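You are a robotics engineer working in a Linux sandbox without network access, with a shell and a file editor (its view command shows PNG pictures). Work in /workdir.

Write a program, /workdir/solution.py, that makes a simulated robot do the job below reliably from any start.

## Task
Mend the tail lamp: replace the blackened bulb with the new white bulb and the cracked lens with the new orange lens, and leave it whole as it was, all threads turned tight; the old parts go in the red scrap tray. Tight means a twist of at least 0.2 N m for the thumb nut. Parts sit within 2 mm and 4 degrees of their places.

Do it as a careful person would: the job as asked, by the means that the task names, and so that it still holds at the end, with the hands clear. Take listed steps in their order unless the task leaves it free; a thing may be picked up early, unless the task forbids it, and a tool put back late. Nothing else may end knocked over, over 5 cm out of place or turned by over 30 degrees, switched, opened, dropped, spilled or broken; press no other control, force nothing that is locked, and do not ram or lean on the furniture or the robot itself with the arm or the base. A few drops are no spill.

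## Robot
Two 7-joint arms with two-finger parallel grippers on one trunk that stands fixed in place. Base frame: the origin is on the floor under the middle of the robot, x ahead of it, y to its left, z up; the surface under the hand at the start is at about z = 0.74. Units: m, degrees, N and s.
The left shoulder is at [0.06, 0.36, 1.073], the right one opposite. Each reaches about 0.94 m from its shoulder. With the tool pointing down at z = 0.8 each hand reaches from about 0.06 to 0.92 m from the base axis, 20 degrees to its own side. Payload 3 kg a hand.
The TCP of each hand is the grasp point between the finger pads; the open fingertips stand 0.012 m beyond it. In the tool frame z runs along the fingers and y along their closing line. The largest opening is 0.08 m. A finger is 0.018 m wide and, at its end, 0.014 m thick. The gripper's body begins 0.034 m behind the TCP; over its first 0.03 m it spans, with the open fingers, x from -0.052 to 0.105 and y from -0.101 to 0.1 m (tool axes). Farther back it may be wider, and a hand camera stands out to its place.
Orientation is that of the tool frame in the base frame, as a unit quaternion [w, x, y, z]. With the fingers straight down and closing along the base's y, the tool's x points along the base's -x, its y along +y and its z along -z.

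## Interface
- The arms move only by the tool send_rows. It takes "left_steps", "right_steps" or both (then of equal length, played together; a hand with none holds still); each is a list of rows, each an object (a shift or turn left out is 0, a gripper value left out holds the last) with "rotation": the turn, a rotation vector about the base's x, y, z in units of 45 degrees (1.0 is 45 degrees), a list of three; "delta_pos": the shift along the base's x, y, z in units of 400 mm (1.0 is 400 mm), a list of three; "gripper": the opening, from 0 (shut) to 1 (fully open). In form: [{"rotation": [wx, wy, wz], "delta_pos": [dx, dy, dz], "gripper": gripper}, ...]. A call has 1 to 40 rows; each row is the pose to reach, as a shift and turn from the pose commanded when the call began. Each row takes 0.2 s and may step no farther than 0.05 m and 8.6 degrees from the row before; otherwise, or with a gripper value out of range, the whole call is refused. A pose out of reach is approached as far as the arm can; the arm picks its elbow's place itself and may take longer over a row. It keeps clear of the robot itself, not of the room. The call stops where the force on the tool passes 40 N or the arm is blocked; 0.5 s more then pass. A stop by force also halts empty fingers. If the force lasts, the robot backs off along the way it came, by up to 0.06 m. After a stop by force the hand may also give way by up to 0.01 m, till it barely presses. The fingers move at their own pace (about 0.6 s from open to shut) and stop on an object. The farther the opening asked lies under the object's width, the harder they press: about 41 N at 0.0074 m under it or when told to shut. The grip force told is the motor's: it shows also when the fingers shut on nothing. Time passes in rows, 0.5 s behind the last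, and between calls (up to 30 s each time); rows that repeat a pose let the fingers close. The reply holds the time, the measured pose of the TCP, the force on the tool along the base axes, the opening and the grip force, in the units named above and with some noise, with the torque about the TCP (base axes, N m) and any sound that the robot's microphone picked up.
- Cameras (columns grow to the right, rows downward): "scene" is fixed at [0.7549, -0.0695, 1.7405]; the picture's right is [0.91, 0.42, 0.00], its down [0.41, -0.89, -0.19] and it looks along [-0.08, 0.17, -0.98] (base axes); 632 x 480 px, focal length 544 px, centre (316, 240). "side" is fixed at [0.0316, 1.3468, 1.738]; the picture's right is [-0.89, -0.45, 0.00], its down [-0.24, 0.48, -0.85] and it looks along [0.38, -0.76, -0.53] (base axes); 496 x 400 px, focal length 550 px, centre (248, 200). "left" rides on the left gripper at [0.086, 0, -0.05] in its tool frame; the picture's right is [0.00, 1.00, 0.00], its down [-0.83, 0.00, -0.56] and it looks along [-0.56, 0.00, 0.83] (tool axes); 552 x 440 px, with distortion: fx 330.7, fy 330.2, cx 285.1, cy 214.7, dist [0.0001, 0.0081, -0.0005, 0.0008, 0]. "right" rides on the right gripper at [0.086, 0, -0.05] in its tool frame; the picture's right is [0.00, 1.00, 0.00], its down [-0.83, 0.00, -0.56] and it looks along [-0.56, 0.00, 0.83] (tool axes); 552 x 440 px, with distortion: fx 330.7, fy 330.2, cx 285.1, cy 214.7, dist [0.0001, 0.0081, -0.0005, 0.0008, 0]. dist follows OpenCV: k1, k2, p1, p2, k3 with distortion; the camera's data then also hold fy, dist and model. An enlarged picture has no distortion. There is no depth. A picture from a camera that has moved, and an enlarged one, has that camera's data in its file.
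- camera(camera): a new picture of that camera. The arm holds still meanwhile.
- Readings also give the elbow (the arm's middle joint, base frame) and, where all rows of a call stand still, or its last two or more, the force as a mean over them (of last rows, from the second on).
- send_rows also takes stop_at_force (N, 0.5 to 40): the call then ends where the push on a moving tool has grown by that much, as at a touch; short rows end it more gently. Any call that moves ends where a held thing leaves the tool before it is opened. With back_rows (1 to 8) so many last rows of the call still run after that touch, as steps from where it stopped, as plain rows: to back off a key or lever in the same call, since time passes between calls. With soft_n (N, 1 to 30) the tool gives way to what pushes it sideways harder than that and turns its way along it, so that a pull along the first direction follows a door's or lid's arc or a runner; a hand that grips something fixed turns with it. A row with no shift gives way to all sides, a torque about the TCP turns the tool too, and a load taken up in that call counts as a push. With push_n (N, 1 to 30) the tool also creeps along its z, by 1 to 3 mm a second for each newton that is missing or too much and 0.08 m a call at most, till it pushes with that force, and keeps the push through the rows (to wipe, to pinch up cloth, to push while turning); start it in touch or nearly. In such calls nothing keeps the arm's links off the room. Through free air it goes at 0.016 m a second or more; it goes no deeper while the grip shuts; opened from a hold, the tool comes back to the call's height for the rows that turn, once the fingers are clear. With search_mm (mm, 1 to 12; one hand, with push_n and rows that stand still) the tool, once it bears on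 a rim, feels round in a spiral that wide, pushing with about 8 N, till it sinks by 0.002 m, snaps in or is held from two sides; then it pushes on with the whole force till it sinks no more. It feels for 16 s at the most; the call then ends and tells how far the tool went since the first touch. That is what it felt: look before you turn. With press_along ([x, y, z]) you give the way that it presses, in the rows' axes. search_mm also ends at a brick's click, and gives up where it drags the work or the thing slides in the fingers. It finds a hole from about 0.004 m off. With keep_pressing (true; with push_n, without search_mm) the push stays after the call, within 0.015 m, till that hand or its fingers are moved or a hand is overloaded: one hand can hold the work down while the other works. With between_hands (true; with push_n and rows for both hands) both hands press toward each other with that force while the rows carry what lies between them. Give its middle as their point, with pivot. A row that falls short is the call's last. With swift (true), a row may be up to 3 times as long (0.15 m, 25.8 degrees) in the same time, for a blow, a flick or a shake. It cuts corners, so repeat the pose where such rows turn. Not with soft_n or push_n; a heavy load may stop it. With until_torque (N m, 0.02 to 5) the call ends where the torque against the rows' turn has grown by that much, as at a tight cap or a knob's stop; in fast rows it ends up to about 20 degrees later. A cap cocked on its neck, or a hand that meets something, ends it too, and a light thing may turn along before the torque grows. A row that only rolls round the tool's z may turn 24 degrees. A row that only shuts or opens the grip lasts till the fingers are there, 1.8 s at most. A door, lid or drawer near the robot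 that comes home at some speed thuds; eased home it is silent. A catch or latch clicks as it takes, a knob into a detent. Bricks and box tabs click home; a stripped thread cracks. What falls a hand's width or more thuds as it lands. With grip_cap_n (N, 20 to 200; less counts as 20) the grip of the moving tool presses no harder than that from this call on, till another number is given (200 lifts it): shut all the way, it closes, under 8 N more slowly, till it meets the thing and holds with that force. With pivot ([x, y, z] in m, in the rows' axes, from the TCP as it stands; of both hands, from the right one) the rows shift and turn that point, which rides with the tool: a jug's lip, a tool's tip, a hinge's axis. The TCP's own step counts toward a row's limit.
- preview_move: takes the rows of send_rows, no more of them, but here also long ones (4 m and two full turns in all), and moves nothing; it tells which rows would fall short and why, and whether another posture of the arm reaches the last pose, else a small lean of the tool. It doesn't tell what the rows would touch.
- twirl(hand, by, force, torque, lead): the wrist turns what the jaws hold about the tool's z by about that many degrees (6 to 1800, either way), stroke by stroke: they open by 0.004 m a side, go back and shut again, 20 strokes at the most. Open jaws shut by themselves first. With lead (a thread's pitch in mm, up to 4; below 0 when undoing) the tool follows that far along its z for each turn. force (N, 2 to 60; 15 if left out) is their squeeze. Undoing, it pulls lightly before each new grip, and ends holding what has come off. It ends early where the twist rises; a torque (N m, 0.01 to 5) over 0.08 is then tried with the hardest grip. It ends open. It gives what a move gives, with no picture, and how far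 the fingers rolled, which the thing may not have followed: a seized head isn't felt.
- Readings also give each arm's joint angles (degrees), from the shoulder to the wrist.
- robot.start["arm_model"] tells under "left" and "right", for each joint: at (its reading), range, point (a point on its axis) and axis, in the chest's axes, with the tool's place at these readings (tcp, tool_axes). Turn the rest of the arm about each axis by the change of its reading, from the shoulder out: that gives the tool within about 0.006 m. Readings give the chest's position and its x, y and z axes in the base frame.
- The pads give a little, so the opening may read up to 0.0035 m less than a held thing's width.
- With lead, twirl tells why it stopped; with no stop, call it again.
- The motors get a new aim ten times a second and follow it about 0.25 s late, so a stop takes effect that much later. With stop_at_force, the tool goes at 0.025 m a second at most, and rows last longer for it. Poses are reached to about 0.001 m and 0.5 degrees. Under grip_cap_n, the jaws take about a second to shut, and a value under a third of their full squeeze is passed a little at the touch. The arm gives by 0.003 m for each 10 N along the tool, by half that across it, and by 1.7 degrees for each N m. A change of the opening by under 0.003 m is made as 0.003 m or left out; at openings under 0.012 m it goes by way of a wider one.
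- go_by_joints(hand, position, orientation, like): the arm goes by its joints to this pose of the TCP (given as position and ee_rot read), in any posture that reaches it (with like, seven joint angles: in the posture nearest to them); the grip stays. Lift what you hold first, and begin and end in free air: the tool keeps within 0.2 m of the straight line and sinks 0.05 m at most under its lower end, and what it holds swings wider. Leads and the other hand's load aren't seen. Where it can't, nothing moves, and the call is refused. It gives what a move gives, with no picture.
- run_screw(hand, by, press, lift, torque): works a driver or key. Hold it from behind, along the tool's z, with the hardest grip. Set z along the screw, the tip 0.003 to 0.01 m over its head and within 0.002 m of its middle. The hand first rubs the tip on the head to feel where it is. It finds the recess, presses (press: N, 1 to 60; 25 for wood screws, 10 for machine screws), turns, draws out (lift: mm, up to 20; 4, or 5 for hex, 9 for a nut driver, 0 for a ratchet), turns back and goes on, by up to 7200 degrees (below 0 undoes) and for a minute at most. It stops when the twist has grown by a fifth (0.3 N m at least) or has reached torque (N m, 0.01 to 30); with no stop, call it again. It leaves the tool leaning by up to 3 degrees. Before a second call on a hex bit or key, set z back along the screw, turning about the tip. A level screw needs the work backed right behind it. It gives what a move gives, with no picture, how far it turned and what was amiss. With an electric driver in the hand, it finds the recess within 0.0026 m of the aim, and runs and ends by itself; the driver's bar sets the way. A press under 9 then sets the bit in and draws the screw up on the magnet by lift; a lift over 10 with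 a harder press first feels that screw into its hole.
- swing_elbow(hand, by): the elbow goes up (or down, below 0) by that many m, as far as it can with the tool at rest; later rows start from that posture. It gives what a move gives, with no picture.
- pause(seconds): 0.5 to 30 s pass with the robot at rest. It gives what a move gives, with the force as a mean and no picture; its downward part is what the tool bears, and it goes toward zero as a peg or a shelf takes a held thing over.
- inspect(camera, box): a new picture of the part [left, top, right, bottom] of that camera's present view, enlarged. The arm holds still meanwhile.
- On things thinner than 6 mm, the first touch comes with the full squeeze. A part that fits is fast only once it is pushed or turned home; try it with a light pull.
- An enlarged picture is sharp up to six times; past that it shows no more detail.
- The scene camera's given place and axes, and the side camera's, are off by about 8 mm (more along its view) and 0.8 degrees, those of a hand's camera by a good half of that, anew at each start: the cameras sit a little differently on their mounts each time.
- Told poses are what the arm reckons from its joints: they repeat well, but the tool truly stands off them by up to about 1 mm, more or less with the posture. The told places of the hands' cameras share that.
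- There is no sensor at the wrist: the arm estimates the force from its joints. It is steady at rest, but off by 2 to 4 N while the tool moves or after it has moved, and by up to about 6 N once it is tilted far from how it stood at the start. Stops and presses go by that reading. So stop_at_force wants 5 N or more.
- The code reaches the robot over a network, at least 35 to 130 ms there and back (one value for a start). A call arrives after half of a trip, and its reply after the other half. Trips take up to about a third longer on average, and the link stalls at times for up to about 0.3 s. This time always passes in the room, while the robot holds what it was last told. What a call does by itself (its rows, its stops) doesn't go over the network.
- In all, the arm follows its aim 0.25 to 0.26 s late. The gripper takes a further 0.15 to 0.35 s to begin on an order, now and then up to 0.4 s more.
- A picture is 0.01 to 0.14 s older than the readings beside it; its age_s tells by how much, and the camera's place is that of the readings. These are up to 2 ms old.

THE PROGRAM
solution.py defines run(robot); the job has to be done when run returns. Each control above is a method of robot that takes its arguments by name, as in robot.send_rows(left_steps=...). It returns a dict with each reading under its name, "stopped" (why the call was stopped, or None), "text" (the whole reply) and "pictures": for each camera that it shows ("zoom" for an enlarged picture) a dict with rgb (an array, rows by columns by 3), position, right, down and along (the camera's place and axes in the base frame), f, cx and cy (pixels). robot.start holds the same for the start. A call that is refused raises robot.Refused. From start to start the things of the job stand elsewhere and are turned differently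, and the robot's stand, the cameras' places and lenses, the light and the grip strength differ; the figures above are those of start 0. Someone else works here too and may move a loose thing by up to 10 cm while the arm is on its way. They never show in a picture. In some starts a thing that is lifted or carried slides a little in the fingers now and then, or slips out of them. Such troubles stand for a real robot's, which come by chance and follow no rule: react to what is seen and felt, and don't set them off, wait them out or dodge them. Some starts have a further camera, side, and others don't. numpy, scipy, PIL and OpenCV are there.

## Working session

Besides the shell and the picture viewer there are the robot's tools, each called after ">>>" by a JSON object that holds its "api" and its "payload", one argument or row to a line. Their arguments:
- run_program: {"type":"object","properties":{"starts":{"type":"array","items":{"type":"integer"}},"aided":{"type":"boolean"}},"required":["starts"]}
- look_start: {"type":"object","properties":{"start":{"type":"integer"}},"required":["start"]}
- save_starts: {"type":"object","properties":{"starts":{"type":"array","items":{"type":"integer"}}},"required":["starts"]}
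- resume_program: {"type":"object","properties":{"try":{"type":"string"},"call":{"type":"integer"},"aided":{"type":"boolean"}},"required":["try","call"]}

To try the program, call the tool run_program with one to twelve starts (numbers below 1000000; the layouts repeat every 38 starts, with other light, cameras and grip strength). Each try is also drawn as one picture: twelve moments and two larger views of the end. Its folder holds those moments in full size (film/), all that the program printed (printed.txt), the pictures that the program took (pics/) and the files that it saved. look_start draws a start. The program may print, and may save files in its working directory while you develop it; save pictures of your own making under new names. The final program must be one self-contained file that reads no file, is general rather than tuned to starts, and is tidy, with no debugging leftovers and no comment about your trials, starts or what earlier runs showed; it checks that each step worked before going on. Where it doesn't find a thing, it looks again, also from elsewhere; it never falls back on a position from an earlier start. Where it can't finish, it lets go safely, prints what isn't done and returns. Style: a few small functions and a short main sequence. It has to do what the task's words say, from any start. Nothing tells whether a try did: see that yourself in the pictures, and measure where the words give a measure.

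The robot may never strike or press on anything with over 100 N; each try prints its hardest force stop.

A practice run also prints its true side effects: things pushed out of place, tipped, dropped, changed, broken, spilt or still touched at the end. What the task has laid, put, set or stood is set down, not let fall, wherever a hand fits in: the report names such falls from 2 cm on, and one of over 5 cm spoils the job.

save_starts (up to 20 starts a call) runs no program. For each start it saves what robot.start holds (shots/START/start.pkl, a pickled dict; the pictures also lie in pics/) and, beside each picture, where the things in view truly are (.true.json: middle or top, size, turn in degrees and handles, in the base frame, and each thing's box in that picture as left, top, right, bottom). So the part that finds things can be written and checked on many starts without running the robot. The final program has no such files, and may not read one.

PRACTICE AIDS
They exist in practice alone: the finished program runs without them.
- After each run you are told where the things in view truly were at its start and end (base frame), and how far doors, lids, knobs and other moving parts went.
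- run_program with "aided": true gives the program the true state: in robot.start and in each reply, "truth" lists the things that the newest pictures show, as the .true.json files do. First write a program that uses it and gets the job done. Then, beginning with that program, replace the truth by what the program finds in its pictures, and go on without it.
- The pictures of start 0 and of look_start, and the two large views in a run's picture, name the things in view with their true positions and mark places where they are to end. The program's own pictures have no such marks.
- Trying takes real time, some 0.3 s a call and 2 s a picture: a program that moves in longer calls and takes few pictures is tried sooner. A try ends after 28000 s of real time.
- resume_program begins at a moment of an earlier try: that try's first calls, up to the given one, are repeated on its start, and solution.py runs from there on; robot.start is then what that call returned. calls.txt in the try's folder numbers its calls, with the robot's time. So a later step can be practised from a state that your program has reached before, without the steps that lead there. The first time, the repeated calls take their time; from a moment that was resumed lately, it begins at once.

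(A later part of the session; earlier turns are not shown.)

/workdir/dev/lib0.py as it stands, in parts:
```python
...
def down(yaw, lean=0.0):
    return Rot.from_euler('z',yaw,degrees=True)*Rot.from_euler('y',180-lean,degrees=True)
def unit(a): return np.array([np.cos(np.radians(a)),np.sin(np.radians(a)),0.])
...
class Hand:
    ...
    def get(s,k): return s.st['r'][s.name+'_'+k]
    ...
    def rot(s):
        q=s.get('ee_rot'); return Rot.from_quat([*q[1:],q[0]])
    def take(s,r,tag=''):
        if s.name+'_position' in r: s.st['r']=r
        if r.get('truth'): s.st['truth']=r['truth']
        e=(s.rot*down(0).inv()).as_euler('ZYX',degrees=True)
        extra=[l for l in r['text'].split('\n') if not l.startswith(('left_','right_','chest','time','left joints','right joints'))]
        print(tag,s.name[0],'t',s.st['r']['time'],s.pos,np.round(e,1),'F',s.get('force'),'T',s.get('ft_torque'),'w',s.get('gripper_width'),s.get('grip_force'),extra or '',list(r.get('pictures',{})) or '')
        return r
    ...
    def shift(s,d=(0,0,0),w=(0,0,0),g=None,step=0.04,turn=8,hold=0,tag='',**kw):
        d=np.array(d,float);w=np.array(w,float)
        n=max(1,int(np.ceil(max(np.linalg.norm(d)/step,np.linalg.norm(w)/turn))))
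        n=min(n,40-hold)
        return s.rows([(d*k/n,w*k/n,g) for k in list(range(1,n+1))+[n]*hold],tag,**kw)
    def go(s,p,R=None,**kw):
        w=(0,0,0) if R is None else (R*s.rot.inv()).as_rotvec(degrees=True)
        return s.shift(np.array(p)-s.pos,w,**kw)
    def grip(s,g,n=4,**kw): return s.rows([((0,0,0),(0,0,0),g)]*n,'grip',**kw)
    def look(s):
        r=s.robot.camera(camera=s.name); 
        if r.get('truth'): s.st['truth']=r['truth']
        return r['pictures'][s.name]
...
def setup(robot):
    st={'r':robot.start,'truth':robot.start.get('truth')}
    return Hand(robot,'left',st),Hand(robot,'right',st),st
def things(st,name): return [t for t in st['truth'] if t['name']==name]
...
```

>>> {"api": "resume_program", "payload": {
  "try": "007_start35",
  "call": 231,
  "aided": true
}}

```text
start 35: the program ran to its end; ended at 419 s after 44 calls; force stops 1, the hardest at 47 N; side effects: lamp lens white is still touched; lamp bulb blown is still touched; picture: runs/010_start35/film.png
truly, at the start (base frame, m): tail lamp body middle [0.572, 0.026, 0.766], turned -100.0 degrees; orange lens middle [0.706, 0.149, 0.76], turned 154.0 degrees; red lens middle [0.572, 0.026, 0.782], turned -100.0 degrees; white lens middle [0.562, -0.035, 0.782], turned -100.0 degrees; chrome bezel middle [0.572, 0.026, 0.773], turned -100.0 degrees; white bulb middle [0.546, 0.256, 0.751], turned 110.0 degrees; thumb nut middle [0.591, 0.131, 0.786], turned -100.0 degrees; thumb nut middle [0.554, -0.078, 0.786], turned -100.0 degrees; cracked lens middle [0.583, 0.087, 0.782], turned -100.0 degrees; red scrap tray inside top [0.67, -0.255, 0.744], turned -90.0 degrees; red scrap tray middle [0.67, -0.255, 0.755], turned -90.0 degrees; drilled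 block middle [0.69, 0.335, 0.749], turned -90.0 degrees; tail lamp leaflet middle [0.92, -0.062, 0.873], turned -90.0 degrees
truly, at the end (base frame, m): tail lamp body middle [0.571, 0.027, 0.766], turned -99.0 degrees; orange lens middle [0.706, 0.149, 0.76], turned 154.0 degrees; red lens middle [0.729, 0.023, 0.76], turned -100.0 degrees; white lens middle [0.561, -0.034, 0.782], turned -99.0 degrees; chrome bezel middle [0.471, 0.034, 0.745], turned -100.0 degrees; white bulb middle [0.546, 0.256, 0.751], turned 110.0 degrees; white bulb middle [0.571, 0.027, 0.768], turned -99.0 degrees; white bulb middle [0.561, -0.034, 0.768], turned -99.0 degrees; thumb nut middle [0.5, 0.181, 0.747], turned 6.0 degrees; thumb nut middle [0.469, -0.101, 0.747], turned -23.0 degrees; blackened bulb middle [0.582, 0.088, 0.788], turned -101.0 degrees; cracked lens middle [0.66, 0.079, 0.76], turned -100.0 degrees; drilled block middle [0.69, 0.335, 0.749], turned -90.0 degrees; tail lamp leaflet middle [0.92, -0.062, 0.873], turned -90.0 degrees
hardest at 47 N'] 
     R [ 0.561  -0.035   0.8146] [-8.4, -6.1, 27.8]
pull l t 410.0 [0.581  0.087  0.7917] [-100.    -0.    -0.3] F [-4.2, -1.0, 0.6] T [0.14, -0.04, -0.22] w 0.0241 25.2 ['stops so far: 1, the hardest at 47 N'] 
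     R [ 0.561  -0.035   0.8146] [-8.4, -6.0, 27.7]
pull l t 411.2 [0.5811 0.0872 0.7933] [-100.    -0.    -0.3] F [-4.3, -1.3, 0.8] T [0.18, -0.05, -0.22] w 0.0241 25.7 ['stops so far: 1, the hardest at 47 N'] 
     R [ 0.5611 -0.035   0.8146] [-8.1, -6.0, 27.7]
pull l t 412.4 [0.5814 0.0873 0.7946] [-100.    -0.    -0.3] F [-4.4, -1.4, 1.0] T [0.14, -0.02, -0.26] w 0.0241 24.9 ['stops so far: 1, the hardest at 47 N'] 
     R [ 0.5612 -0.0349  0.8146] [-7.8, -5.8, 27.6]
pull l t 413.6 [0.582  0.0871 0.7969] [-100.    -0.    -0.2] F [-3.5, -1.9, 2.8] T [0.21, -0.12, -0.3] w 0.0241 25.5 ['stops so far: 1, the hardest at 47 N'] 
     R [ 0.5613 -0.0349  0.8146] [-7.6, -5.6, 27.5]
pull l t 415.5 [0.5824 0.0875 0.7984] [-100.    0.    0.] F [-2.1, -1.0, 1.5] T [0.04, -0.16, -0.17] w 0.0241 25.6 ['stops so far: 1, the hardest at 47 N'] 
     R [ 0.5613 -0.0349  0.8146] [-7.9, -5.7, 27.7]
pull l t 416.6 [0.582  0.0877 0.7993] [-100.    -0.    -0.2] F [-2.1, -0.2, 0.9] T [-0.06, -0.11, -0.14] w 0.0241 25.2 ['stops so far: 1, the hardest at 47 N'] 
     R [ 0.5614 -0.0348  0.8146] [-7.4, -5.5, 27.4]
pull l t 417.8 [0.5828 0.0875 0.8011] [-100.    -0.    -0.2] F [-1.5, 0.2, 1.3] T [-0.12, -0.04, -0.04] w 0.0241 24.8 ['stops so far: 1, the hardest at 47 N'] 
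     R [ 0.5614 -0.0348  0.8146] [-7.2, -5.4, 27.4]
pull l t 419.0 [0.5825 0.0874 0.8023] [-100.    -0.    -0.2] F [-1.2, -0.1, 1.4] T [-0.19, -0.08, -0.2] w 0.0241 24.7 ['stops so far: 1, the hardest at 47 N'] 
     R [ 0.5615 -0.0348  0.8146] [-7.2, -5.3, 27.3]
    {'name': 'tail lamp body', 'centre': [0.571, 0.027, 0.766], 'size': [0.256, 0.072, 0.052], 'yaw': -99.0, 'tilt': 0, 'foot_top_z': [0.74, 0.792]}
    {'name': 'white bulb', 'centre': [0.546, 0.256, 0.751], 'size': [0.026, 0.026, 0.044], 'yaw': 110.0, 'tilt': 80, 'foot_top_z': [0.732, 0.77]}
    {'name': 'white bulb', 'centre': [0.571, 0.027, 0.768], 'size': [0.026, 0.026, 0.044], 'yaw': -99.0, 'tilt': 0, 'foot_top_z': [0.746, 0.79]}
    {'name': 'white bulb', 'centre': [0.561, -0.034, 0.768], 'size': [0.026, 0.026, 0.044], 'yaw': -99.0, 'tilt': 0, 'foot_top_z': [0.746, 0.79]}
    {'name': 'blackened bulb', 'centre': [0.582, 0.088, 0.788], 'size': [0.026, 0.026, 0.044], 'yaw': -101.0, 'tilt': 1, 'foot_top_z': [0.766, 0.81]}
```

```bash
cd /workdir; cat runs/010_start35/printed.txt | cut -c1-250 | sed 's/T \[[^]]*\]//' | grep -v '^left_\|^chest'
```

```text
 l t 366.2 [0.6601 0.0105 0.8495] [-100.4    0.2    0.1] F [-2.0, -0.2, 1.3]  w 0.0619 0.1  
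 l t 368.0 [0.6607 0.0098 0.7651] [-99.7  -0.   -0.2] F [-0.7, -0.2, 0.8]  w 0.0619 0.0  
grip l t 369.4 [0.6607 0.0098 0.7655] [-99.7  -0.   -0.2] F [-0.7, -0.2, 0.8]  w 0.0 32.4  
 l t 370.4 [0.6599 0.0096 0.835 ] [-99.7  -0.   -0.2] F [-1.0, -0.8, -1.2]  w 0.0 32.6  
 l t 371.5 [0.572  0.0267 0.8304] [-100.1    0.     0.2] F [0.3, -0.9, 3.0]  w 0.0 32.2  
 l t 372.7 [0.5725 0.026  0.8019] [-100.1   -0.    -0.2] F [0.0, 0.7, 0.1]  w 0.0101 0.1 ['stops so far: 1, the hardest at 47 N', 'stopped in row 3 (left hand): the force on the tool passed its limit at 47 N (the readings are fr
 l t 373.6 [0.5721 0.0259 0.8023] [-100.1   -0.    -0.2] F [0.2, 0.8, 0.7]  w 0.0 0.3 ['stops so far: 1, the hardest at 47 N', "stopped in row 1 (left hand): the force on the tool changed by as much as was asked; the commanded 
grip l t 374.9 [0.5727 0.0254 0.8022] [-100.1   -0.    -0.2] F [-0.1, 0.1, 0.5]  w 0.0615 0.0 ['stops so far: 1, the hardest at 47 N'] 
 l t 375.9 [0.5725 0.0261 0.8618] [-100.1   -0.    -0.2] F [-1.1, -0.4, 0.4]  w 0.0615 0.1 ['stops so far: 1, the hardest at 47 N'] 
 l t 377.2 [ 0.6601 -0.0598  0.8496] [-100.1    0.    -0.4] F [-2.9, 1.2, 1.2]  w 0.0615 0.0 ['stops so far: 1, the hardest at 47 N'] 
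 l t 379.0 [ 0.6611 -0.0599  0.7662] [-100.     0.2    0.5] F [-0.4, 0.2, 1.6]  w 0.0615 0.0 ['stops so far: 1, the hardest at 47 N'] 
grip l t 380.7 [ 0.6606 -0.0606  0.7661] [-100.     0.2    0.5] F [-0.4, 0.3, 1.4]  w 0.0433 42.0 ['stops so far: 1, the hardest at 47 N'] 
 l t 381.6 [ 0.6608 -0.0598  0.8355] [-100.     0.2    0.3] F [-2.3, 0.6, 1.0]  w 0.0433 41.8 ['stops so far: 1, the hardest at 47 N'] 
 l t 382.8 [ 0.5603 -0.0359  0.8299] [-99.9  -0.3   0.4] F [-1.0, -0.4, 1.4]  w 0.0433 41.7 ['stops so far: 1, the hardest at 47 N'] 
 l t 384.0 [ 0.5612 -0.0358  0.7974] [-100.     0.1   -0.2] F [-1.1, -0.6, 0.5]  w 0.0433 42.0 ['stops so far: 1, the hardest at 47 N'] 
 l t 386.1 [ 0.5616 -0.0358  0.7885] [-100.     0.1   -0.2] F [-0.2, 0.4, 1.1]  w 0.0433 42.1 ['stops so far: 1, the hardest at 47 N', "stopped in row 8 (left hand): the force on the tool changed by as much as was asked; the com
grip l t 387.4 [ 0.5616 -0.0358  0.7885] [-100.     0.1   -0.2] F [-0.1, 0.2, 0.6]  w 0.0622 0.1 ['stops so far: 1, the hardest at 47 N'] 
 l t 388.4 [ 0.5612 -0.0357  0.8486] [-100.     0.1   -0.2] F [-1.6, 0.0, 0.5]  w 0.0622 0.1 ['stops so far: 1, the hardest at 47 N'] 
    {'name': 'tail lamp body', 'centre': [0.571, 0.026, 0.766], 'size': [0.256, 0.072, 0.052], 'yaw': -100.0, 'tilt': 0, 'foot_top_z': [0.74, 0.792]}
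    {'name': 'orange lens', 'centre': [0.706, 0.149, 0.76], 'size': [0.052, 0.052, 0.04], 'yaw': 154.0, 'tilt': 0, 'foot_top_z': [0.74, 0.78]}
    {'name': 'red lens', 'centre': [0.729, 0.023, 0.76], 'size': [0.052, 0.052, 0.04], 'yaw': -100.0, 'tilt': 0, 'foot_top_z': [0.74, 0.78]}
    {'name': 'white lens', 'centre': [0.561, -0.035, 0.782], 'size': [0.052, 0.052, 0.04], 'yaw': -100.0, 'tilt': 0, 'foot_top_z': [0.762, 0.802]}
    {'name': 'cracked lens', 'centre': [0.66, 0.079, 0.76], 'size': [0.052, 0.052, 0.04], 'yaw': -100.0, 'tilt': 0, 'foot_top_z': [0.74, 0.78]}
 l t 389.8 [0.5815 0.0867 0.8303] [-100.    -0.2    0. ] F [-2.8, -0.4, 0.9]  w 0.0361 0.1 ['stops so far: 1, the hardest at 47 N'] 
 l t 391.2 [0.5825 0.0873 0.7806] [-100.    -0.    -0.2] F [-1.7, -1.5, 0.3]  w 0.0361 0.1 ['stops so far: 1, the hardest at 47 N'] 
grip l t 393.1 [0.5823 0.0873 0.7819] [-100.    -0.    -0.2] F [-1.6, -1.8, -0.1]  w 0.0241 25.3 ['stops so far: 1, the hardest at 47 N'] 
 r t 395.8 [ 0.5521 -0.0847  0.8994] [80.1  0.1  0.1] F [0.4, -0.5, -0.3]  w 0.0 31.1 ['stops so far: 1, the hardest at 47 N'] 
 r t 398.2 [ 0.5605 -0.0359  0.8302] [79.9  0.1  0.1] F [0.4, 1.0, -0.8]  w 0.0 31.2 ['stops so far: 1, the hardest at 47 N'] 
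 r t 399.1 [ 0.5606 -0.0356  0.8162] [79.8 -0.3 -0.1] F [0.5, 0.2, 0.9]  w 0.0 31.4 ['stops so far: 1, the hardest at 47 N'] 
press r t 401.7 [ 0.561  -0.0356  0.8145] [79.8 -0.3 -0.2] F [-8.8, -6.7, 28.2]  w 0.0 31.7 ['stops so far: 1, the hardest at 47 N'] 
time: 401.7
right_position: [0.561, -0.0356, 0.8145]
right_ee_rot: [0.003, -0.641, 0.767, 0.0]
right_force: [-8.8, -6.7, 28.2]
right_mean force: [-7.74, -5.91, 25.04]
right_still pressing with: 28
right_ft_torque: [-0.2, 0.19, 0.03]
right_gripper_width: 0.0
right_grip_force: 31.7
right_joint angles: [18.8, 31.9, 13.8, 116.5, -13.4, 32.7, -38.0]
right_elbow: [0.2759, -0.2662, 1.299]
right joints allow a turn about the tool's z of: [60.0, -50.0]
stops so far: 1, the hardest at 47 N
pull l t 403.0 [0.5823 0.0873 0.7819] [-100.    -0.    -0.2] F [1.9, -2.3, -2.5]  w 0.0241 25.1 ['stops so far: 1, the hardest at 47 N'] 
     R [ 0.561  -0.0356  0.8145] [-9.1, -6.7, 28.4]
pull l t 404.2 [0.5823 0.0873 0.7819] [-100.    -0.    -0.2] F [3.0, -2.9, -5.0]  w 0.0241 25.1 ['stops so far: 1, the hardest at 47 N'] 
     R [ 0.5611 -0.0356  0.8145] [-9.3, -6.8, 28.8]
pull l t 405.4 [0.5822 0.0874 0.7819] [-100.    -0.    -0.2] F [4.6, -3.7, -9.4]  w 0.0241 25.1 ['stops so far: 1, the hardest at 47 N'] 
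     R [ 0.5611 -0.0355  0.8145] [-9.5, -6.8, 28.8]
pull l t 406.5 [0.582  0.0874 0.7819] [-100.    -0.    -0.2] F [4.8, -4.0, -11.3]  w 0.0241 25.0 ['stops so far: 1, the hardest at 47 N'] 
     R [ 0.561  -0.0355  0.8145] [-9.5, -6.8, 28.9]
pull l t 407.7 [0.5804 0.0878 0.7818] [-100.    -0.    -0.3] F [2.0, -3.5, -14.4]  w 0.0241 25.4 ['stops so far: 1, the hardest at 47 N'] 
     R [ 0.5606 -0.0351  0.8145] [-10.0, -6.8, 28.8]
pull l t 408.9 [0.581  0.0868 0.7907] [-100.    -0.    -0.2] F [-3.7, -1.3, 0.9]  w 0.0241 25.5 ['heard: pop', 'stops so far: 1, the hardest at 47 N'] 
     R [ 0.561  -0.035   0.8146] [-8.4, -6.1, 27.8]
pull l t 410.0 [0.581  0.087  0.7917] [-100.    -0.    -0.3] F [-4.2, -1.0, 0.6]  w 0.0241 25.2 ['stops so far: 1, the hardest at 47 N'] 
     R [ 0.561  -0.035   0.8146] [-8.4, -6.0, 27.7]
pull l t 411.2 [0.5811 0.0872 0.7933] [-100.    -0.    -0.3] F [-4.3, -1.3, 0.8]  w 0.0241 25.7 ['stops so far: 1, the hardest at 47 N'] 
     R [ 0.5611 -0.035   0.8146] [-8.1, -6.0, 27.7]
pull l t 412.4 [0.5814 0.0873 0.7946] [-100.    -0.    -0.3] F [-4.4, -1.4, 1.0]  w 0.0241 24.9 ['stops so far: 1, the hardest at 47 N'] 
     R [ 0.5612 -0.0349  0.8146] [-7.8, -5.8, 27.6]
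pull l t 413.6 [0.582  0.0871 0.7969] [-100.    -0.    -0.2] F [-3.5, -1.9, 2.8]  w 0.0241 25.5 ['stops so far: 1, the hardest at 47 N'] 
     R [ 0.5613 -0.0349  0.8146] [-7.6, -5.6, 27.5]
pull l t 415.5 [0.5824 0.0875 0.7984] [-100.    0.    0.] F [-2.1, -1.0, 1.5]  w 0.0241 25.6 ['stops so far: 1, the hardest at 47 N'] 
     R [ 0.5613 -0.0349  0.8146] [-7.9, -5.7, 27.7]
pull l t 416.6 [0.582  0.0877 0.7993] [-100.    -0.    -0.2] F [-2.1, -0.2, 0.9]  w 0.0241 25.2 ['stops so far: 1, the hardest at 47 N'] 
     R [ 0.5614 -0.0348  0.8146] [-7.4, -5.5, 27.4]
pull l t 417.8 [0.5828 0.0875 0.8011] [-100.    -0.    -0.2] F [-1.5, 0.2, 1.3]  w 0.0241 24.8 ['stops so far: 1, the hardest at 47 N'] 
     R [ 0.5614 -0.0348  0.8146] [-7.2, -5.4, 27.4]
pull l t 419.0 [0.5825 0.0874 0.8023] [-100.    -0.    -0.2] F [-1.2, -0.1, 1.4]  w 0.0241 24.7 ['stops so far: 1, the hardest at 47 N'] 
     R [ 0.5615 -0.0348  0.8146] [-7.2, -5.3, 27.3]
    {'name': 'tail lamp body', 'centre': [0.571, 0.027, 0.766], 'size': [0.256, 0.072, 0.052], 'yaw': -99.0, 'tilt': 0, 'foot_top_z': [0.74, 0.792]}
    {'name': 'white bulb', 'centre': [0.546, 0.256, 0.751], 'size': [0.026, 0.026, 0.044], 'yaw': 110.0, 'tilt': 80, 'foot_top_z': [0.732, 0.77]}
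    {'name': 'white bulb', 'centre': [0.571, 0.027, 0.768], 'size': [0.026, 0.026, 0.044], 'yaw': -99.0, 'tilt': 0, 'foot_top_z': [0.746, 0.79]}
    {'name': 'white bulb', 'centre': [0.561, -0.034, 0.768], 'size': [0.026, 0.026, 0.044], 'yaw': -99.0, 'tilt': 0, 'foot_top_z': [0.746, 0.79]}
    {'name': 'blackened bulb', 'centre': [0.582, 0.088, 0.788], 'size': [0.026, 0.026, 0.044], 'yaw': -101.0, 'tilt': 1, 'foot_top_z': [0.766, 0.81]}
```

```bash
cd /workdir && P=runs/010_start35/pics; ls $P | tail -8; python3 - <<'E'
import cv2,glob,numpy as np
a=cv2.imread(sorted(glob.glob('/workdir/runs/010_start35/pics/*scene.png'))[-1]); b=cv2.imread(sorted(glob.glob('/workdir/runs/010_start35/pics/*side.png'))[-1])
c=cv2.imread('/workdir/shots/8/pics/000_scene.png')[:200,:300]; d=cv2.imread('/workdir/shots/2/pics/000_scene.png')[:200,50:380]
f=lambda im:cv2.resize(im,(int(im.shape[1]*400/im.shape[0]),400),interpolation=cv2.INTER_CUBIC)
r1=np.hstack([f(a),f(b)]); r2=np.hstack([f(c),f(d)])
w=max(r1.shape[1],r2.shape[1]); p=lambda r:np.pad(r,((0,0),(0,w-r.shape[1]),(0,0)))
cv2.imwrite('/workdir/tmp/m.png',np.vstack([p(r1),p(r2)]))
E
grep -n "" runs/010_start35/calls.txt | sed -n '250,262p'
```

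```text
297_left.json
297_left.png
305_scene.json
305_scene.png
306_side.json
306_side.png
321_left.json
321_left.png
250:250 388.4 s send_rows
251:251 388.4 s camera
252:252 389.8 s send_rows
253:253 391.2 s send_rows
254:254 393.1 s send_rows
255:255 395.8 s send_rows
256:256 398.2 s send_rows
257:257 399.1 s send_rows
258:258 401.7 s send_rows
259:259 401.8 s camera
260:260 401.9 s camera
261:261 403.0 s send_rows
262:262 404.2 s send_rows
```

View /workdir/tmp/m.png

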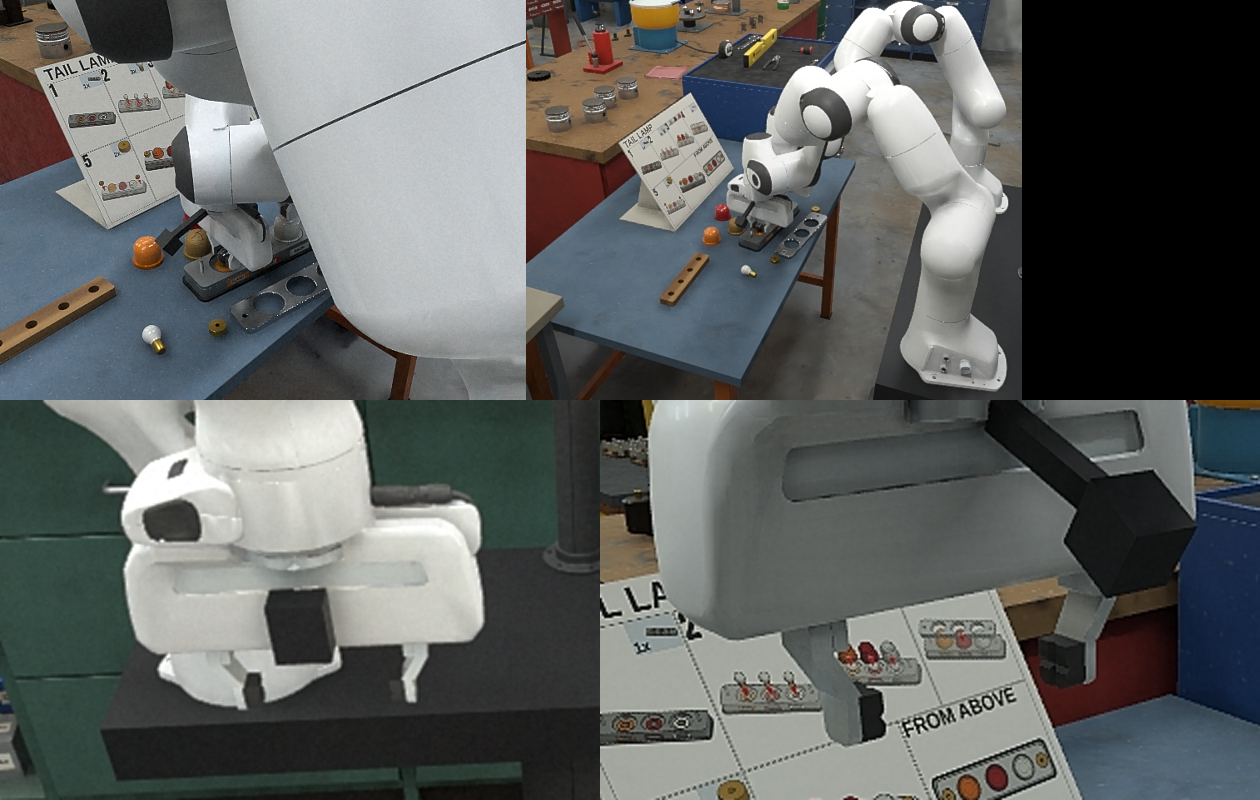

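```bash
cd /workdir && cat > dev/e8.py <<'E'
def prev(H,poses):
    rows=[{'delta_pos':list((np.array(p)-H.pos)/0.4),'rotation':list((Rr*H.rot.inv()).as_rotvec(degrees=True)/45)} for p,Rr in poses]
    r=H.robot.preview_move(**{H.name+'_steps':rows})
    return r
def run(robot):
    L,R,st=setup(robot)
    c=np.array([0.5715,0.026,0.766]); yaw=-100; u=unit(yaw)
    L.grip(0.036,1)
    p=c-0.0625*u
    for l1 in (0,10,20):
        L.go([*p[:2],0.785],down(yaw,l1))
        for l2 in (0,12,25):
            for z in (0.78,0.816):
                ks=np.arange(0.1,-0.021,-0.01)
                r=prev(R,[([*(c+k*u)[:2],z],down(yaw+180,l2)) for k in ks])
                print(l1,l2,z,r['text'][:400].replace('\n',' | '))
    print(r.keys(), down(0,20).apply(Z))
E
cat dev/lib0.py dev/e8.py > solution.py
```

```text
(no output)
```

>>> {"api": "resume_program", "payload": {
  "try": "010_start35",
  "call": 255,
  "aided": true
}}

```text
start 35: the program ran to its end; ended at 402 s after 22 calls; force stops 1, the hardest at 47 N; side effects: none; picture: runs/011_start35/film.png
truly, at the start (base frame, m): tail lamp body middle [0.572, 0.026, 0.766], turned -100.0 degrees; orange lens middle [0.706, 0.149, 0.76], turned 154.0 degrees; red lens middle [0.572, 0.026, 0.782], turned -100.0 degrees; white lens middle [0.562, -0.035, 0.782], turned -100.0 degrees; chrome bezel middle [0.572, 0.026, 0.773], turned -100.0 degrees; white bulb middle [0.546, 0.256, 0.751], turned 110.0 degrees; thumb nut middle [0.591, 0.131, 0.786], turned -100.0 degrees; thumb nut middle [0.554, -0.078, 0.786], turned -100.0 degrees; cracked lens middle [0.583, 0.087, 0.782], turned -100.0 degrees; red scrap tray inside top [0.67, -0.255, 0.744], turned -90.0 degrees; red scrap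 tray middle [0.67, -0.255, 0.755], turned -90.0 degrees; drilled block middle [0.69, 0.335, 0.749], turned -90.0 degrees; tail lamp leaflet middle [0.92, -0.062, 0.873], turned -90.0 degrees
truly, at the end (base frame, m): tail lamp body middle [0.571, 0.026, 0.766], turned -100.0 degrees; orange lens middle [0.706, 0.149, 0.76], turned 154.0 degrees; red lens middle [0.729, 0.023, 0.76], turned -100.0 degrees; white lens middle [0.561, -0.035, 0.782], turned -100.0 degrees; chrome bezel middle [0.471, 0.034, 0.745], turned -100.0 degrees; white bulb middle [0.546, 0.256, 0.751], turned 110.0 degrees; white bulb middle [0.571, 0.026, 0.768], turned -100.0 degrees; white bulb middle [0.561, -0.035, 0.768], turned -100.0 degrees; thumb nut middle [0.5, 0.181, 0.747], turned 6.0 degrees; thumb nut middle [0.469, -0.101, 0.747], turned -23.0 degrees; blackened bulb middle [0.582, 0.087, 0.768], turned -100.0 degrees; cracked lens middle [0.66, 0.079, 0.76], turned -100.0 degrees; red scrap tray middle [0.67, -0.255, 0.755], turned -90.0 degrees; drilled block middle [0.69, 0.335, 0.749], turned -90.0 degrees; tail lamp leaflet middle [0.92, -0.062, 0.873], turned -90.0 degrees
] [-100.    -0.    -0.2] F [-2.3, -1.4, 0.5] T [0.05, -0.34, -0.2] w 0.0361 0.1 ['stops so far: 1, the hardest at 47 N'] 
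0 0 0.78 right hand would fall short: row 9, 10, 11, 12, 13 (row 9: the arm would meet the other arm; short by 0.01 m and 0.0 degrees; no clear posture reaches the last pose from here; it does with the tool turned by [30.0, -5.0, 0.0] degrees about the base axes)
0 0 0.816 right hand would fall short: row 8, 9, 10, 11, 12, 13 (row 8: the arm would meet the other arm; short by 0.01 m and 0.0 degrees; no clear posture reaches the last pose from here; it does with the tool turned by [25.0, 17.0, 0.0] degrees about the base axes)
0 12 0.78 right hand would fall short: row 12, 13 (row 12: the arm would meet the other arm; short by 0.009 m and 0.0 degrees; no clear posture reaches the last pose from here; it does with the tool turned by [12.0, 8.0, 2.0] degrees about the base axes)
0 12 0.816 right hand would fall short: row 10, 11, 12, 13 (row 10: the arm would meet the other arm; short by 0.008 m and 0.0 degrees; no clear posture reaches the last pose from here; it does with the tool turned by [12.0, 8.0, 2.0] degrees about the base axes)
0 25 0.78 every row is in reach
0 25 0.816 every row is in reach
 l t 399.1 [0.5827 0.0872 0.7852] [-99.9  -9.6   0.2] F [-1.9, 0.2, 1.7] T [0.13, -0.25, -0.06] w 0.0361 0.1 ['stops so far: 1, the hardest at 47 N'] 
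10 0 0.78 right hand would fall short: row 11, 12, 13 (row 11: the arm would meet the other arm; short by 0.01 m and 0.0 degrees; no clear posture reaches the last pose from here; it does with the tool turned by [12.0, 9.0, 0.0] degrees about the base axes)
10 0 0.816 right hand would fall short: row 10, 11, 12, 13 (row 10: the arm would meet the other arm; short by 0.01 m and 0.0 degrees; no clear posture reaches the last pose from here; it does with the tool turned by [12.0, 9.0, 0.0] degrees about the base axes)
10 12 0.78 every row is in reach
10 12 0.816 every row is in reach
10 25 0.78 every row is in reach
10 25 0.816 every row is in reach
 l t 401.2 [0.5818 0.0875 0.786 ] [-100.   -20.1   -0. ] F [-0.4, 0.3, 3.1] T [0.07, -0.13, -0.18] w 0.0361 0.2 ['stops so far: 1, the hardest at 47 N'] 
20 0 0.78 every row is in reach
20 0 0.816 every row is in reach
20 12 0.78 every row is in reach
20 12 0.816 every row is in reach
20 25 0.78 every row is in reach
20 25 0.816 every row is in reach
dict_keys(['stopped', 'text', 'every row is in reach', 'truth', 'pictures']) [ 0.342   0.     -0.9397]
```

```bash
cd /workdir; cat runs/011_start35/printed.txt | cut -c1-420
```

```text
grip l t 396.8 [0.5824 0.0869 0.7817] [-100.    -0.    -0.2] F [-1.6, -1.9, -0.2] T [0.15, -0.26, -0.03] w 0.0361 0.1 ['stops so far: 1, the hardest at 47 N'] 
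 l t 397.6 [0.5824 0.0884 0.7848] [-100.    -0.    -0.2] F [-2.3, -1.4, 0.5] T [0.05, -0.34, -0.2] w 0.0361 0.1 ['stops so far: 1, the hardest at 47 N'] 
0 0 0.78 right hand would fall short: row 9, 10, 11, 12, 13 (row 9: the arm would meet the other arm; short by 0.01 m and 0.0 degrees; no clear posture reaches the last pose from here; it does with the tool turned by [30.0, -5.0, 0.0] degrees about the base axes)
0 0 0.816 right hand would fall short: row 8, 9, 10, 11, 12, 13 (row 8: the arm would meet the other arm; short by 0.01 m and 0.0 degrees; no clear posture reaches the last pose from here; it does with the tool turned by [25.0, 17.0, 0.0] degrees about the base axes)
0 12 0.78 right hand would fall short: row 12, 13 (row 12: the arm would meet the other arm; short by 0.009 m and 0.0 degrees; no clear posture reaches the last pose from here; it does with the tool turned by [12.0, 8.0, 2.0] degrees about the base axes)
0 12 0.816 right hand would fall short: row 10, 11, 12, 13 (row 10: the arm would meet the other arm; short by 0.008 m and 0.0 degrees; no clear posture reaches the last pose from here; it does with the tool turned by [12.0, 8.0, 2.0] degrees about the base axes)
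0 25 0.78 every row is in reach
0 25 0.816 every row is in reach
 l t 399.1 [0.5827 0.0872 0.7852] [-99.9  -9.6   0.2] F [-1.9, 0.2, 1.7] T [0.13, -0.25, -0.06] w 0.0361 0.1 ['stops so far: 1, the hardest at 47 N'] 
10 0 0.78 right hand would fall short: row 11, 12, 13 (row 11: the arm would meet the other arm; short by 0.01 m and 0.0 degrees; no clear posture reaches the last pose from here; it does with the tool turned by [12.0, 9.0, 0.0] degrees about the base axes)
10 0 0.816 right hand would fall short: row 10, 11, 12, 13 (row 10: the arm would meet the other arm; short by 0.01 m and 0.0 degrees; no clear posture reaches the last pose from here; it does with the tool turned by [12.0, 9.0, 0.0] degrees about the base axes)
10 12 0.78 every row is in reach
10 12 0.816 every row is in reach
10 25 0.78 every row is in reach
10 25 0.816 every row is in reach
 l t 401.2 [0.5818 0.0875 0.786 ] [-100.   -20.1   -0. ] F [-0.4, 0.3, 3.1] T [0.07, -0.13, -0.18] w 0.0361 0.2 ['stops so far: 1, the hardest at 47 N'] 
20 0 0.78 every row is in reach
20 0 0.816 every row is in reach
20 12 0.78 every row is in reach
20 12 0.816 every row is in reach
20 25 0.78 every row is in reach
20 25 0.816 every row is in reach
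dict_keys(['stopped', 'text', 'every row is in reach', 'truth', 'pictures']) [ 0.342   0.     -0.9397]
```

```bash
cd /workdir && sed -i "s/'left joints','right joints'/'left joints','right joints','stops so far'/" dev/lib0.py && cat > dev/e9.py <<'E'
def tq(L,n=4):
    v=[L.get('ft_torque')[2]]+[L.robot.pause(seconds=0.5)['left_ft_torque'][2] for k in range(n-1)]
    return np.round(np.mean(v),3),np.round(np.std(v),3)
def run(robot):
    import io,contextlib
    L,R,st=setup(robot)
    b=things(st,'tail lamp body')[0]; c=np.array(b['centre']); u=unit(b['yaw'])
    yaw=b['yaw']
    nut=c-0.106*u; nut[2]=0.7855
    cap={35:200,4:20,28:28}[35 if abs(yaw+100)<1 else 4 if abs(yaw+81)<.6 else 28]
    with contextlib.redirect_stdout(io.StringIO()):
        L.go(nut+Z*0.075,down(yaw+10),g=0.038)
        L.go(nut+Z*0.007,step=0.02,hold=2); L.go(nut+Z*0.007,down(yaw+10),hold=1)
        L.grip(0.0,1,grip_cap_n=cap)
    print('cap',cap,tq(L))
    a=0
    for d in [3,3,3,3,13]+[-10,-5]+[-3]*8+[-5]*7:
        a+=d
        with contextlib.redirect_stdout(io.StringIO()):
            r=L.shift(w=(0,0,d),hold=1)
        t=tq(L,3); s=''
        if a%2==0:
            L.look(); s=[x['yaw'] for x in st['truth'] if x['name'] in('thumb nut','tail lamp body')]
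        print(a,round((L.rot*down(yaw+10).inv()).as_euler('ZYX',degrees=True)[0],1),*t,L.get('force'),L.get('gripper_width'),L.get('grip_force'),s,r.get('heard',''),r['stopped'] or '')
E
cat dev/lib0.py dev/e9.py > solution.py
```

```text
(no output)
```

>>> {"api": "run_program", "payload": {
  "starts": [35,4,28],
  "aided": true
}}

```text
start 35: the program ran to its end; ended at 80 s after 83 calls; force stops 0; side effects: lamp nut0 is still touched; picture: runs/012_start35/film.png
truly, at the start (base frame, m): tail lamp body middle [0.572, 0.026, 0.766], turned -100.0 degrees; orange lens middle [0.706, 0.149, 0.76], turned 154.0 degrees; red lens middle [0.572, 0.026, 0.782], turned -100.0 degrees; white lens middle [0.562, -0.035, 0.782], turned -100.0 degrees; chrome bezel middle [0.572, 0.026, 0.773], turned -100.0 degrees; white bulb middle [0.546, 0.256, 0.751], turned 110.0 degrees; thumb nut middle [0.591, 0.131, 0.786], turned -100.0 degrees; thumb nut middle [0.554, -0.078, 0.786], turned -100.0 degrees; cracked lens middle [0.583, 0.087, 0.782], turned -100.0 degrees; red scrap tray inside top [0.67, -0.255, 0.744], turned -90.0 degrees; red scrap tray middle [0.67, -0.255, 0.755], turned -90.0 degrees; drilled block middle [0.69, 0.335, 0.749], turned -90.0 degrees; tail lamp leaflet middle [0.92, -0.062, 0.873], turned -90.0 degrees
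truly, at the end (base frame, m): tail lamp body middle [0.572, 0.026, 0.766], turned -100.0 degrees; orange lens middle [0.706, 0.149, 0.76], turned 154.0 degrees; red lens middle [0.572, 0.026, 0.782], turned -100.0 degrees; white lens middle [0.561, -0.035, 0.782], turned -100.0 degrees; chrome bezel middle [0.572, 0.026, 0.773], turned -100.0 degrees; white bulb middle [0.546, 0.256, 0.751], turned 110.0 degrees; thumb nut middle [0.59, 0.131, 0.786], turned -161.0 degrees; thumb nut middle [0.554, -0.078, 0.786], turned -100.0 degrees; cracked lens middle [0.582, 0.087, 0.782], turned -100.0 degrees; red scrap tray inside top [0.67, -0.255, 0.744], turned -90.0 degrees; drilled block middle [0.69, 0.335, 0.749], turned -90.0 degrees; red scrap tray middle [0.67, -0.255, 0.755], turned -90.0 degrees; tail lamp leaflet middle [0.92, -0.062, 0.873], turned -90.0 degrees
cap 200 (np.float64(-0.173), np.float64(0.041))
3 2.8 -0.013 0.019 [-0.5, -1.7, 1.3] 0.0241 41.6   
6 5.6 -0.15 0.0 [-0.5, -1.1, 0.8] 0.0239 42.4 [-100.0, -99.0, -100.0]  
9 9.0 -0.057 0.012 [-1.0, -1.8, 1.1] 0.0235 42.3   
12 11.8 -0.22 0.042 [-2.5, -2.2, 1.7] 0.0231 41.7 [-100.0, -99.0, -100.0]  
25 24.7 -0.267 0.031 [-3.6, 0.0, 1.0] 0.0231 42.0   
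15 14.7 -0.107 0.005 [-3.2, -0.1, 1.2] 0.0231 41.7   
10 10.2 -0.14 0.008 [-3.6, 0.0, 1.9] 0.0231 41.8 [-100.0, -101.0, -100.0]  
7 7.0 -0.05 0.008 [-3.0, -0.6, 1.1] 0.0231 42.0   
4 4.0 -0.143 0.033 [-1.9, -1.1, 0.8] 0.0231 41.7 [-100.0, -108.0, -100.0]  
1 1.2 -0.087 0.041 [-0.6, -2.7, 1.3] 0.0231 42.0   
-2 -2.1 -0.137 0.019 [0.0, -2.7, 0.3] 0.0231 41.7 [-100.0, -114.0, -100.0]  
-5 -4.8 -0.17 0.057 [0.4, -1.2, 0.4] 0.0231 41.1   
-8 -7.9 -0.117 0.012 [-3.1, -0.9, 3.3] 0.0231 42.1 [-100.0, -120.0, -100.0]  
-11 -11.0 -0.127 0.104 [-2.7, -1.4, 1.2] 0.0231 42.4   
-14 -13.9 -0.027 0.017 [-0.1, -1.3, 1.1] 0.0231 41.9 [-100.0, -126.0, -100.0]  
-19 -19.0 -0.227 0.041 [-0.9, -1.7, 1.0] 0.0231 42.1   
-24 -23.8 -0.067 0.111 [-2.5, -0.3, 1.5] 0.0231 42.1 [-100.0, -136.0, -100.0]  
-29 -28.9 0.017 0.034 [-1.6, -2.2, 2.7] 0.0231 41.9   
-34 -33.9 -0.193 0.046 [-1.1, -1.4, 1.5] 0.0231 42.2 [-100.0, -146.0, -100.0]  
-39 -38.9 -0.24 0.107 [-3.4, -1.1, 1.5] 0.0231 42.0   
-44 -43.8 -0.02 0.078 [-2.0, 0.5, 0.6] 0.0231 41.6 [-100.0, -156.0, -100.0]  
-49 -48.7 -0.113 0.017 [-0.1, 0.7, 0.9] 0.0231 41.5

start 4: the program ran to its end; ended at 79 s after 83 calls; force stops 0; side effects: lamp nut0 is still touched; picture: runs/012_start4/film.png
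truly, at the start (base frame, m): tail lamp body middle [0.531, 0.089, 0.766], turned -81.0 degrees; orange lens middle [0.677, 0.112, 0.76], turned -179.0 degrees; red lens middle [0.531, 0.089, 0.782], turned -81.0 degrees; white lens middle [0.54, 0.027, 0.782], turned -81.0 degrees; chrome bezel middle [0.531, 0.089, 0.773], turned -81.0 degrees; white bulb middle [0.705, 0.293, 0.751], turned 113.0 degrees; thumb nut middle [0.515, 0.193, 0.786], turned -81.0 degrees; thumb nut middle [0.547, -0.016, 0.786], turned -81.0 degrees; cracked lens middle [0.521, 0.15, 0.782], turned -81.0 degrees; red scrap tray inside top [0.67, -0.155, 0.744], turned -90.0 degrees; red scrap tray middle [0.67, -0.155, 0.755], turned -90.0 degrees; drilled block middle [0.69, 0.435, 0.749], turned -90.0 degrees
truly, at the end (base frame, m): tail lamp body middle [0.531, 0.089, 0.766], turned -81.0 degrees; orange lens middle [0.677, 0.112, 0.76], turned -179.0 degrees; red lens middle [0.531, 0.089, 0.782], turned -81.0 degrees; white lens middle [0.54, 0.027, 0.782], turned -81.0 degrees; chrome bezel middle [0.53, 0.089, 0.773], turned -81.0 degrees; white bulb middle [0.705, 0.293, 0.751], turned 113.0 degrees; thumb nut middle [0.515, 0.193, 0.786], turned -141.0 degrees; thumb nut middle [0.547, -0.016, 0.786], turned -81.0 degrees; cracked lens middle [0.521, 0.15, 0.782], turned -81.0 degrees; red scrap tray inside top [0.67, -0.155, 0.744], turned -90.0 degrees; red scrap tray middle [0.67, -0.155, 0.755], turned -90.0 degrees; drilled block middle [0.69, 0.435, 0.749], turned -90.0 degrees
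cap 20 (np.float64(-0.14), np.float64(0.025))
3 2.8 -0.113 0.012 [-0.3, -0.2, 1.2] 0.0244 16.4   
6 6.1 -0.107 0.012 [0.0, -0.5, -0.5] 0.024 17.8 [-81.0, -81.0, -81.0]  
9 9.2 -0.08 0.008 [0.8, -0.3, -0.7] 0.0236 17.8   
12 11.7 -0.11 0.029 [-0.6, -0.3, -0.1] 0.0234 16.6 [-81.0, -81.0, -81.0]  
25 24.8 -0.13 0.037 [-0.5, -1.0, -1.3] 0.0234 16.0   
15 14.9 -0.09 0.024 [0.4, 0.2, -1.2] 0.0234 16.7   
10 10.2 -0.113 0.012 [-0.6, -0.1, -0.3] 0.0234 16.1 [-81.0, -83.0, -81.0]  
7 7.1 -0.1 0.029 [0.5, -1.0, -0.5] 0.0234 17.1   
4 4.3 -0.083 0.021 [0.8, 0.0, 0.6] 0.0234 16.5 [-81.0, -89.0, -81.0]  
1 1.0 -0.083 0.041 [0.3, -0.4, -0.7] 0.0234 16.8   
-2 -2.0 -0.02 0.042 [0.3, 0.0, -0.8] 0.0234 16.1 [-81.0, -95.0, -81.0]  
-5 -4.9 0.003 0.037 [0.1, -0.5, -0.3] 0.0234 16.5   
-8 -7.8 0.06 0.036 [0.4, -0.8, -0.6] 0.0234 15.8 [-81.0, -101.0, -81.0]  
-11 -10.8 0.07 0.037 [-0.8, -0.4, -0.3] 0.0234 15.9   
-14 -14.1 0.093 0.019 [-0.7, 0.8, -0.8] 0.0234 16.3 [-81.0, -107.0, -81.0]  
-19 -18.8 0.09 0.029 [0.6, -2.0, -1.2] 0.0234 16.6   
-24 -23.6 0.083 0.042 [0.3, -0.9, -1.1] 0.0234 15.8 [-81.0, -117.0, -81.0]  
-29 -28.7 -0.003 0.062 [0.5, -1.0, -0.6] 0.0234 16.4   
-34 -34.0 -0.013 0.045 [-0.5, -0.9, 0.6] 0.0234 17.1 [-81.0, -127.0, -81.0]  
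-39 -38.8 0.013 0.052 [0.5, -1.5, -0.2] 0.0234 16.8   
-44 -43.9 -0.087 0.065 [0.1, 0.2, -0.2] 0.0234 16.7 [-81.0, -137.0, -81.0]  
-49 -48.6 -0.093 0.037 [-0.3, -0.5, -0.6] 0.0234 16.6

start 28: the program ran to its end; ended at 79 s after 83 calls; force stops 0; side effects: lamp nut0 is still touched; picture: runs/012_start28/film.png
truly, at the start (base frame, m): tail lamp body middle [0.571, -0.009, 0.766], turned -80.0 degrees; orange lens middle [0.459, 0.349, 0.76], turned 19.0 degrees; red lens middle [0.571, -0.009, 0.782], turned -80.0 degrees; white lens middle [0.582, -0.07, 0.782], turned -80.0 degrees; chrome bezel middle [0.571, -0.009, 0.773], turned -80.0 degrees; white bulb middle [0.538, 0.274, 0.751], turned 2.0 degrees; thumb nut middle [0.553, 0.095, 0.786], turned -80.0 degrees; thumb nut middle [0.589, -0.114, 0.786], turned -80.0 degrees; cracked lens middle [0.56, 0.052, 0.782], turned -80.0 degrees; red scrap tray inside top [0.62, -0.255, 0.744], turned -90.0 degrees; drilled block middle [0.64, 0.335, 0.749], turned -90.0 degrees; red scrap tray middle [0.62, -0.255, 0.755], turned -90.0 degrees; tail lamp leaflet middle [0.943, 0.103, 0.873], turned -89.0 degrees
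truly, at the end (base frame, m): tail lamp body middle [0.571, -0.009, 0.766], turned -80.0 degrees; orange lens middle [0.459, 0.349, 0.76], turned 19.0 degrees; red lens middle [0.571, -0.009, 0.782], turned -80.0 degrees; white lens middle [0.581, -0.07, 0.782], turned -80.0 degrees; chrome bezel middle [0.571, -0.009, 0.773], turned -80.0 degrees; white bulb middle [0.538, 0.274, 0.751], turned 2.0 degrees; thumb nut middle [0.553, 0.095, 0.786], turned -140.0 degrees; thumb nut middle [0.589, -0.114, 0.786], turned -80.0 degrees; cracked lens middle [0.56, 0.052, 0.782], turned -80.0 degrees; red scrap tray inside top [0.62, -0.255, 0.744], turned -90.0 degrees; drilled block middle [0.64, 0.335, 0.749], turned -90.0 degrees; red scrap tray middle [0.62, -0.255, 0.755], turned -90.0 degrees; tail lamp leaflet middle [0.943, 0.103, 0.873], turned -89.0 degrees
cap 28 (np.float64(-0.058), np.float64(0.034))
3 3.2 -0.043 0.025 [0.3, -0.7, 2.0] 0.0244 27.3   
6 6.2 0.063 0.005 [2.5, -1.6, 1.0] 0.0238 24.9 [-80.0, -80.0, -80.0]  
9 9.1 0.17 0.008 [1.6, -0.1, 1.5] 0.0235 28.3   
12 12.0 -0.01 0.029 [1.6, 0.0, 0.7] 0.0232 27.4 [-80.0, -80.0, -80.0]  
25 25.0 -0.05 0.0 [-2.7, 0.2, -0.4] 0.0232 27.0   
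15 15.3 0.15 0.043 [0.1, 0.2, 0.5] 0.0232 26.8   
10 10.3 0.163 0.009 [-0.2, 0.2, -0.4] 0.0232 26.6 [-80.0, -82.0, -80.0]  
7 7.2 0.0 0.042 [1.2, 1.1, 0.2] 0.0232 27.4   
4 4.4 0.03 0.057 [-0.3, 1.3, -1.0] 0.0232 27.0 [-80.0, -88.0, -80.0]  
1 1.2 0.06 0.065 [1.3, 0.9, 0.0] 0.0232 27.1   
-2 -1.6 0.103 0.066 [1.0, 0.9, 0.6] 0.0232 27.3 [-80.0, -94.0, -80.0]  
-5 -4.5 0.117 0.029 [2.0, -0.3, 0.9] 0.0232 27.5   
-8 -7.7 0.133 0.074 [2.4, 1.6, 0.5] 0.0232 27.1 [-80.0, -100.0, -80.0]  
-11 -10.9 0.23 0.065 [1.9, -0.1, 0.6] 0.0232 27.1   
-14 -13.5 0.193 0.046 [1.8, -0.2, 0.7] 0.0232 26.9 [-80.0, -106.0, -80.0]  
-19 -18.7 0.223 0.076 [0.5, 1.5, 0.6] 0.0232 27.3   
-24 -23.6 0.207 0.005 [1.6, -0.4, -0.6] 0.0232 27.0 [-80.0, -115.0, -80.0]  
-29 -28.6 0.167 0.045 [2.0, 0.0, -0.7] 0.0232 27.5   
-34 -33.5 0.173 0.047 [2.4, -1.4, -0.5] 0.0232 26.6 [-80.0, -125.0, -80.0]  
-39 -38.6 0.2 0.057 [0.5, 0.5, 2.3] 0.0232 27.2   
-44 -43.4 0.203 0.045 [0.3, 1.1, 1.5] 0.0232 26.9 [-80.0, -135.0, -80.0]  
-49 -48.6 0.06 0.037 [2.1, -1.9, -1.3] 0.0232 27.3
```

```bash
cd /workdir; ls -ld --time-style=full-iso runs/01[2-4]*/{solution.py,printed.txt}
```

```text
-rw-r--r-- 1 agent agent 1398 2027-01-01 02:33:32.925290942 +0000 runs/012_start28/printed.txt
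-rw-r--r-- 1 agent agent 3904 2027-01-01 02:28:35.903502616 +0000 runs/012_start28/solution.py
-rw-r--r-- 1 agent agent 1464 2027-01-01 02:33:43.160468592 +0000 runs/012_start35/printed.txt
-rw-r--r-- 1 agent agent 3904 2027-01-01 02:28:35.698286939 +0000 runs/012_start35/solution.py
-rw-r--r-- 1 agent agent 1437 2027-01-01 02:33:36.824468325 +0000 runs/012_start4/printed.txt
-rw-r--r-- 1 agent agent 3904 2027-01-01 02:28:35.771696921 +0000 runs/012_start4/solution.py
```

```bash
cd /workdir && cat > dev/e10.py <<'E'
def tq(L,n=3):
    v=[L.get('ft_torque')[2]]+[L.robot.pause(seconds=0.5)['left_ft_torque'][2] for k in range(n-1)]
    return v
def run(robot):
    import io,contextlib
    L,R,st=setup(robot)
    for s in range(5):
        with contextlib.redirect_stdout(io.StringIO()):
            L.grip(0.032,1); L.shift(w=(0,0,80),turn=20); t=tq(L); L.grip(0,1)
        print('free',t)
        for k in range(4):
            with contextlib.redirect_stdout(io.StringIO()):
                r=L.shift(w=(0,0,-20),turn=5,hold=1)
            t=tq(L); s=''
            if k%2==1:
                L.look(); s=[(x['yaw'],x['foot_top_z'][0]) for x in st['truth'] if x['name'] in('thumb nut','tail lamp body')]
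            print(round((L.rot*down(0).inv()).as_euler('ZYX',degrees=True)[0],1),t,L.get('force'),L.get('gripper_width'),L.get('grip_force'),s,r.get('heard',''),r['stopped'] or '')
E
cat dev/lib0.py dev/e10.py > solution.py
```

```text
(no output)
```

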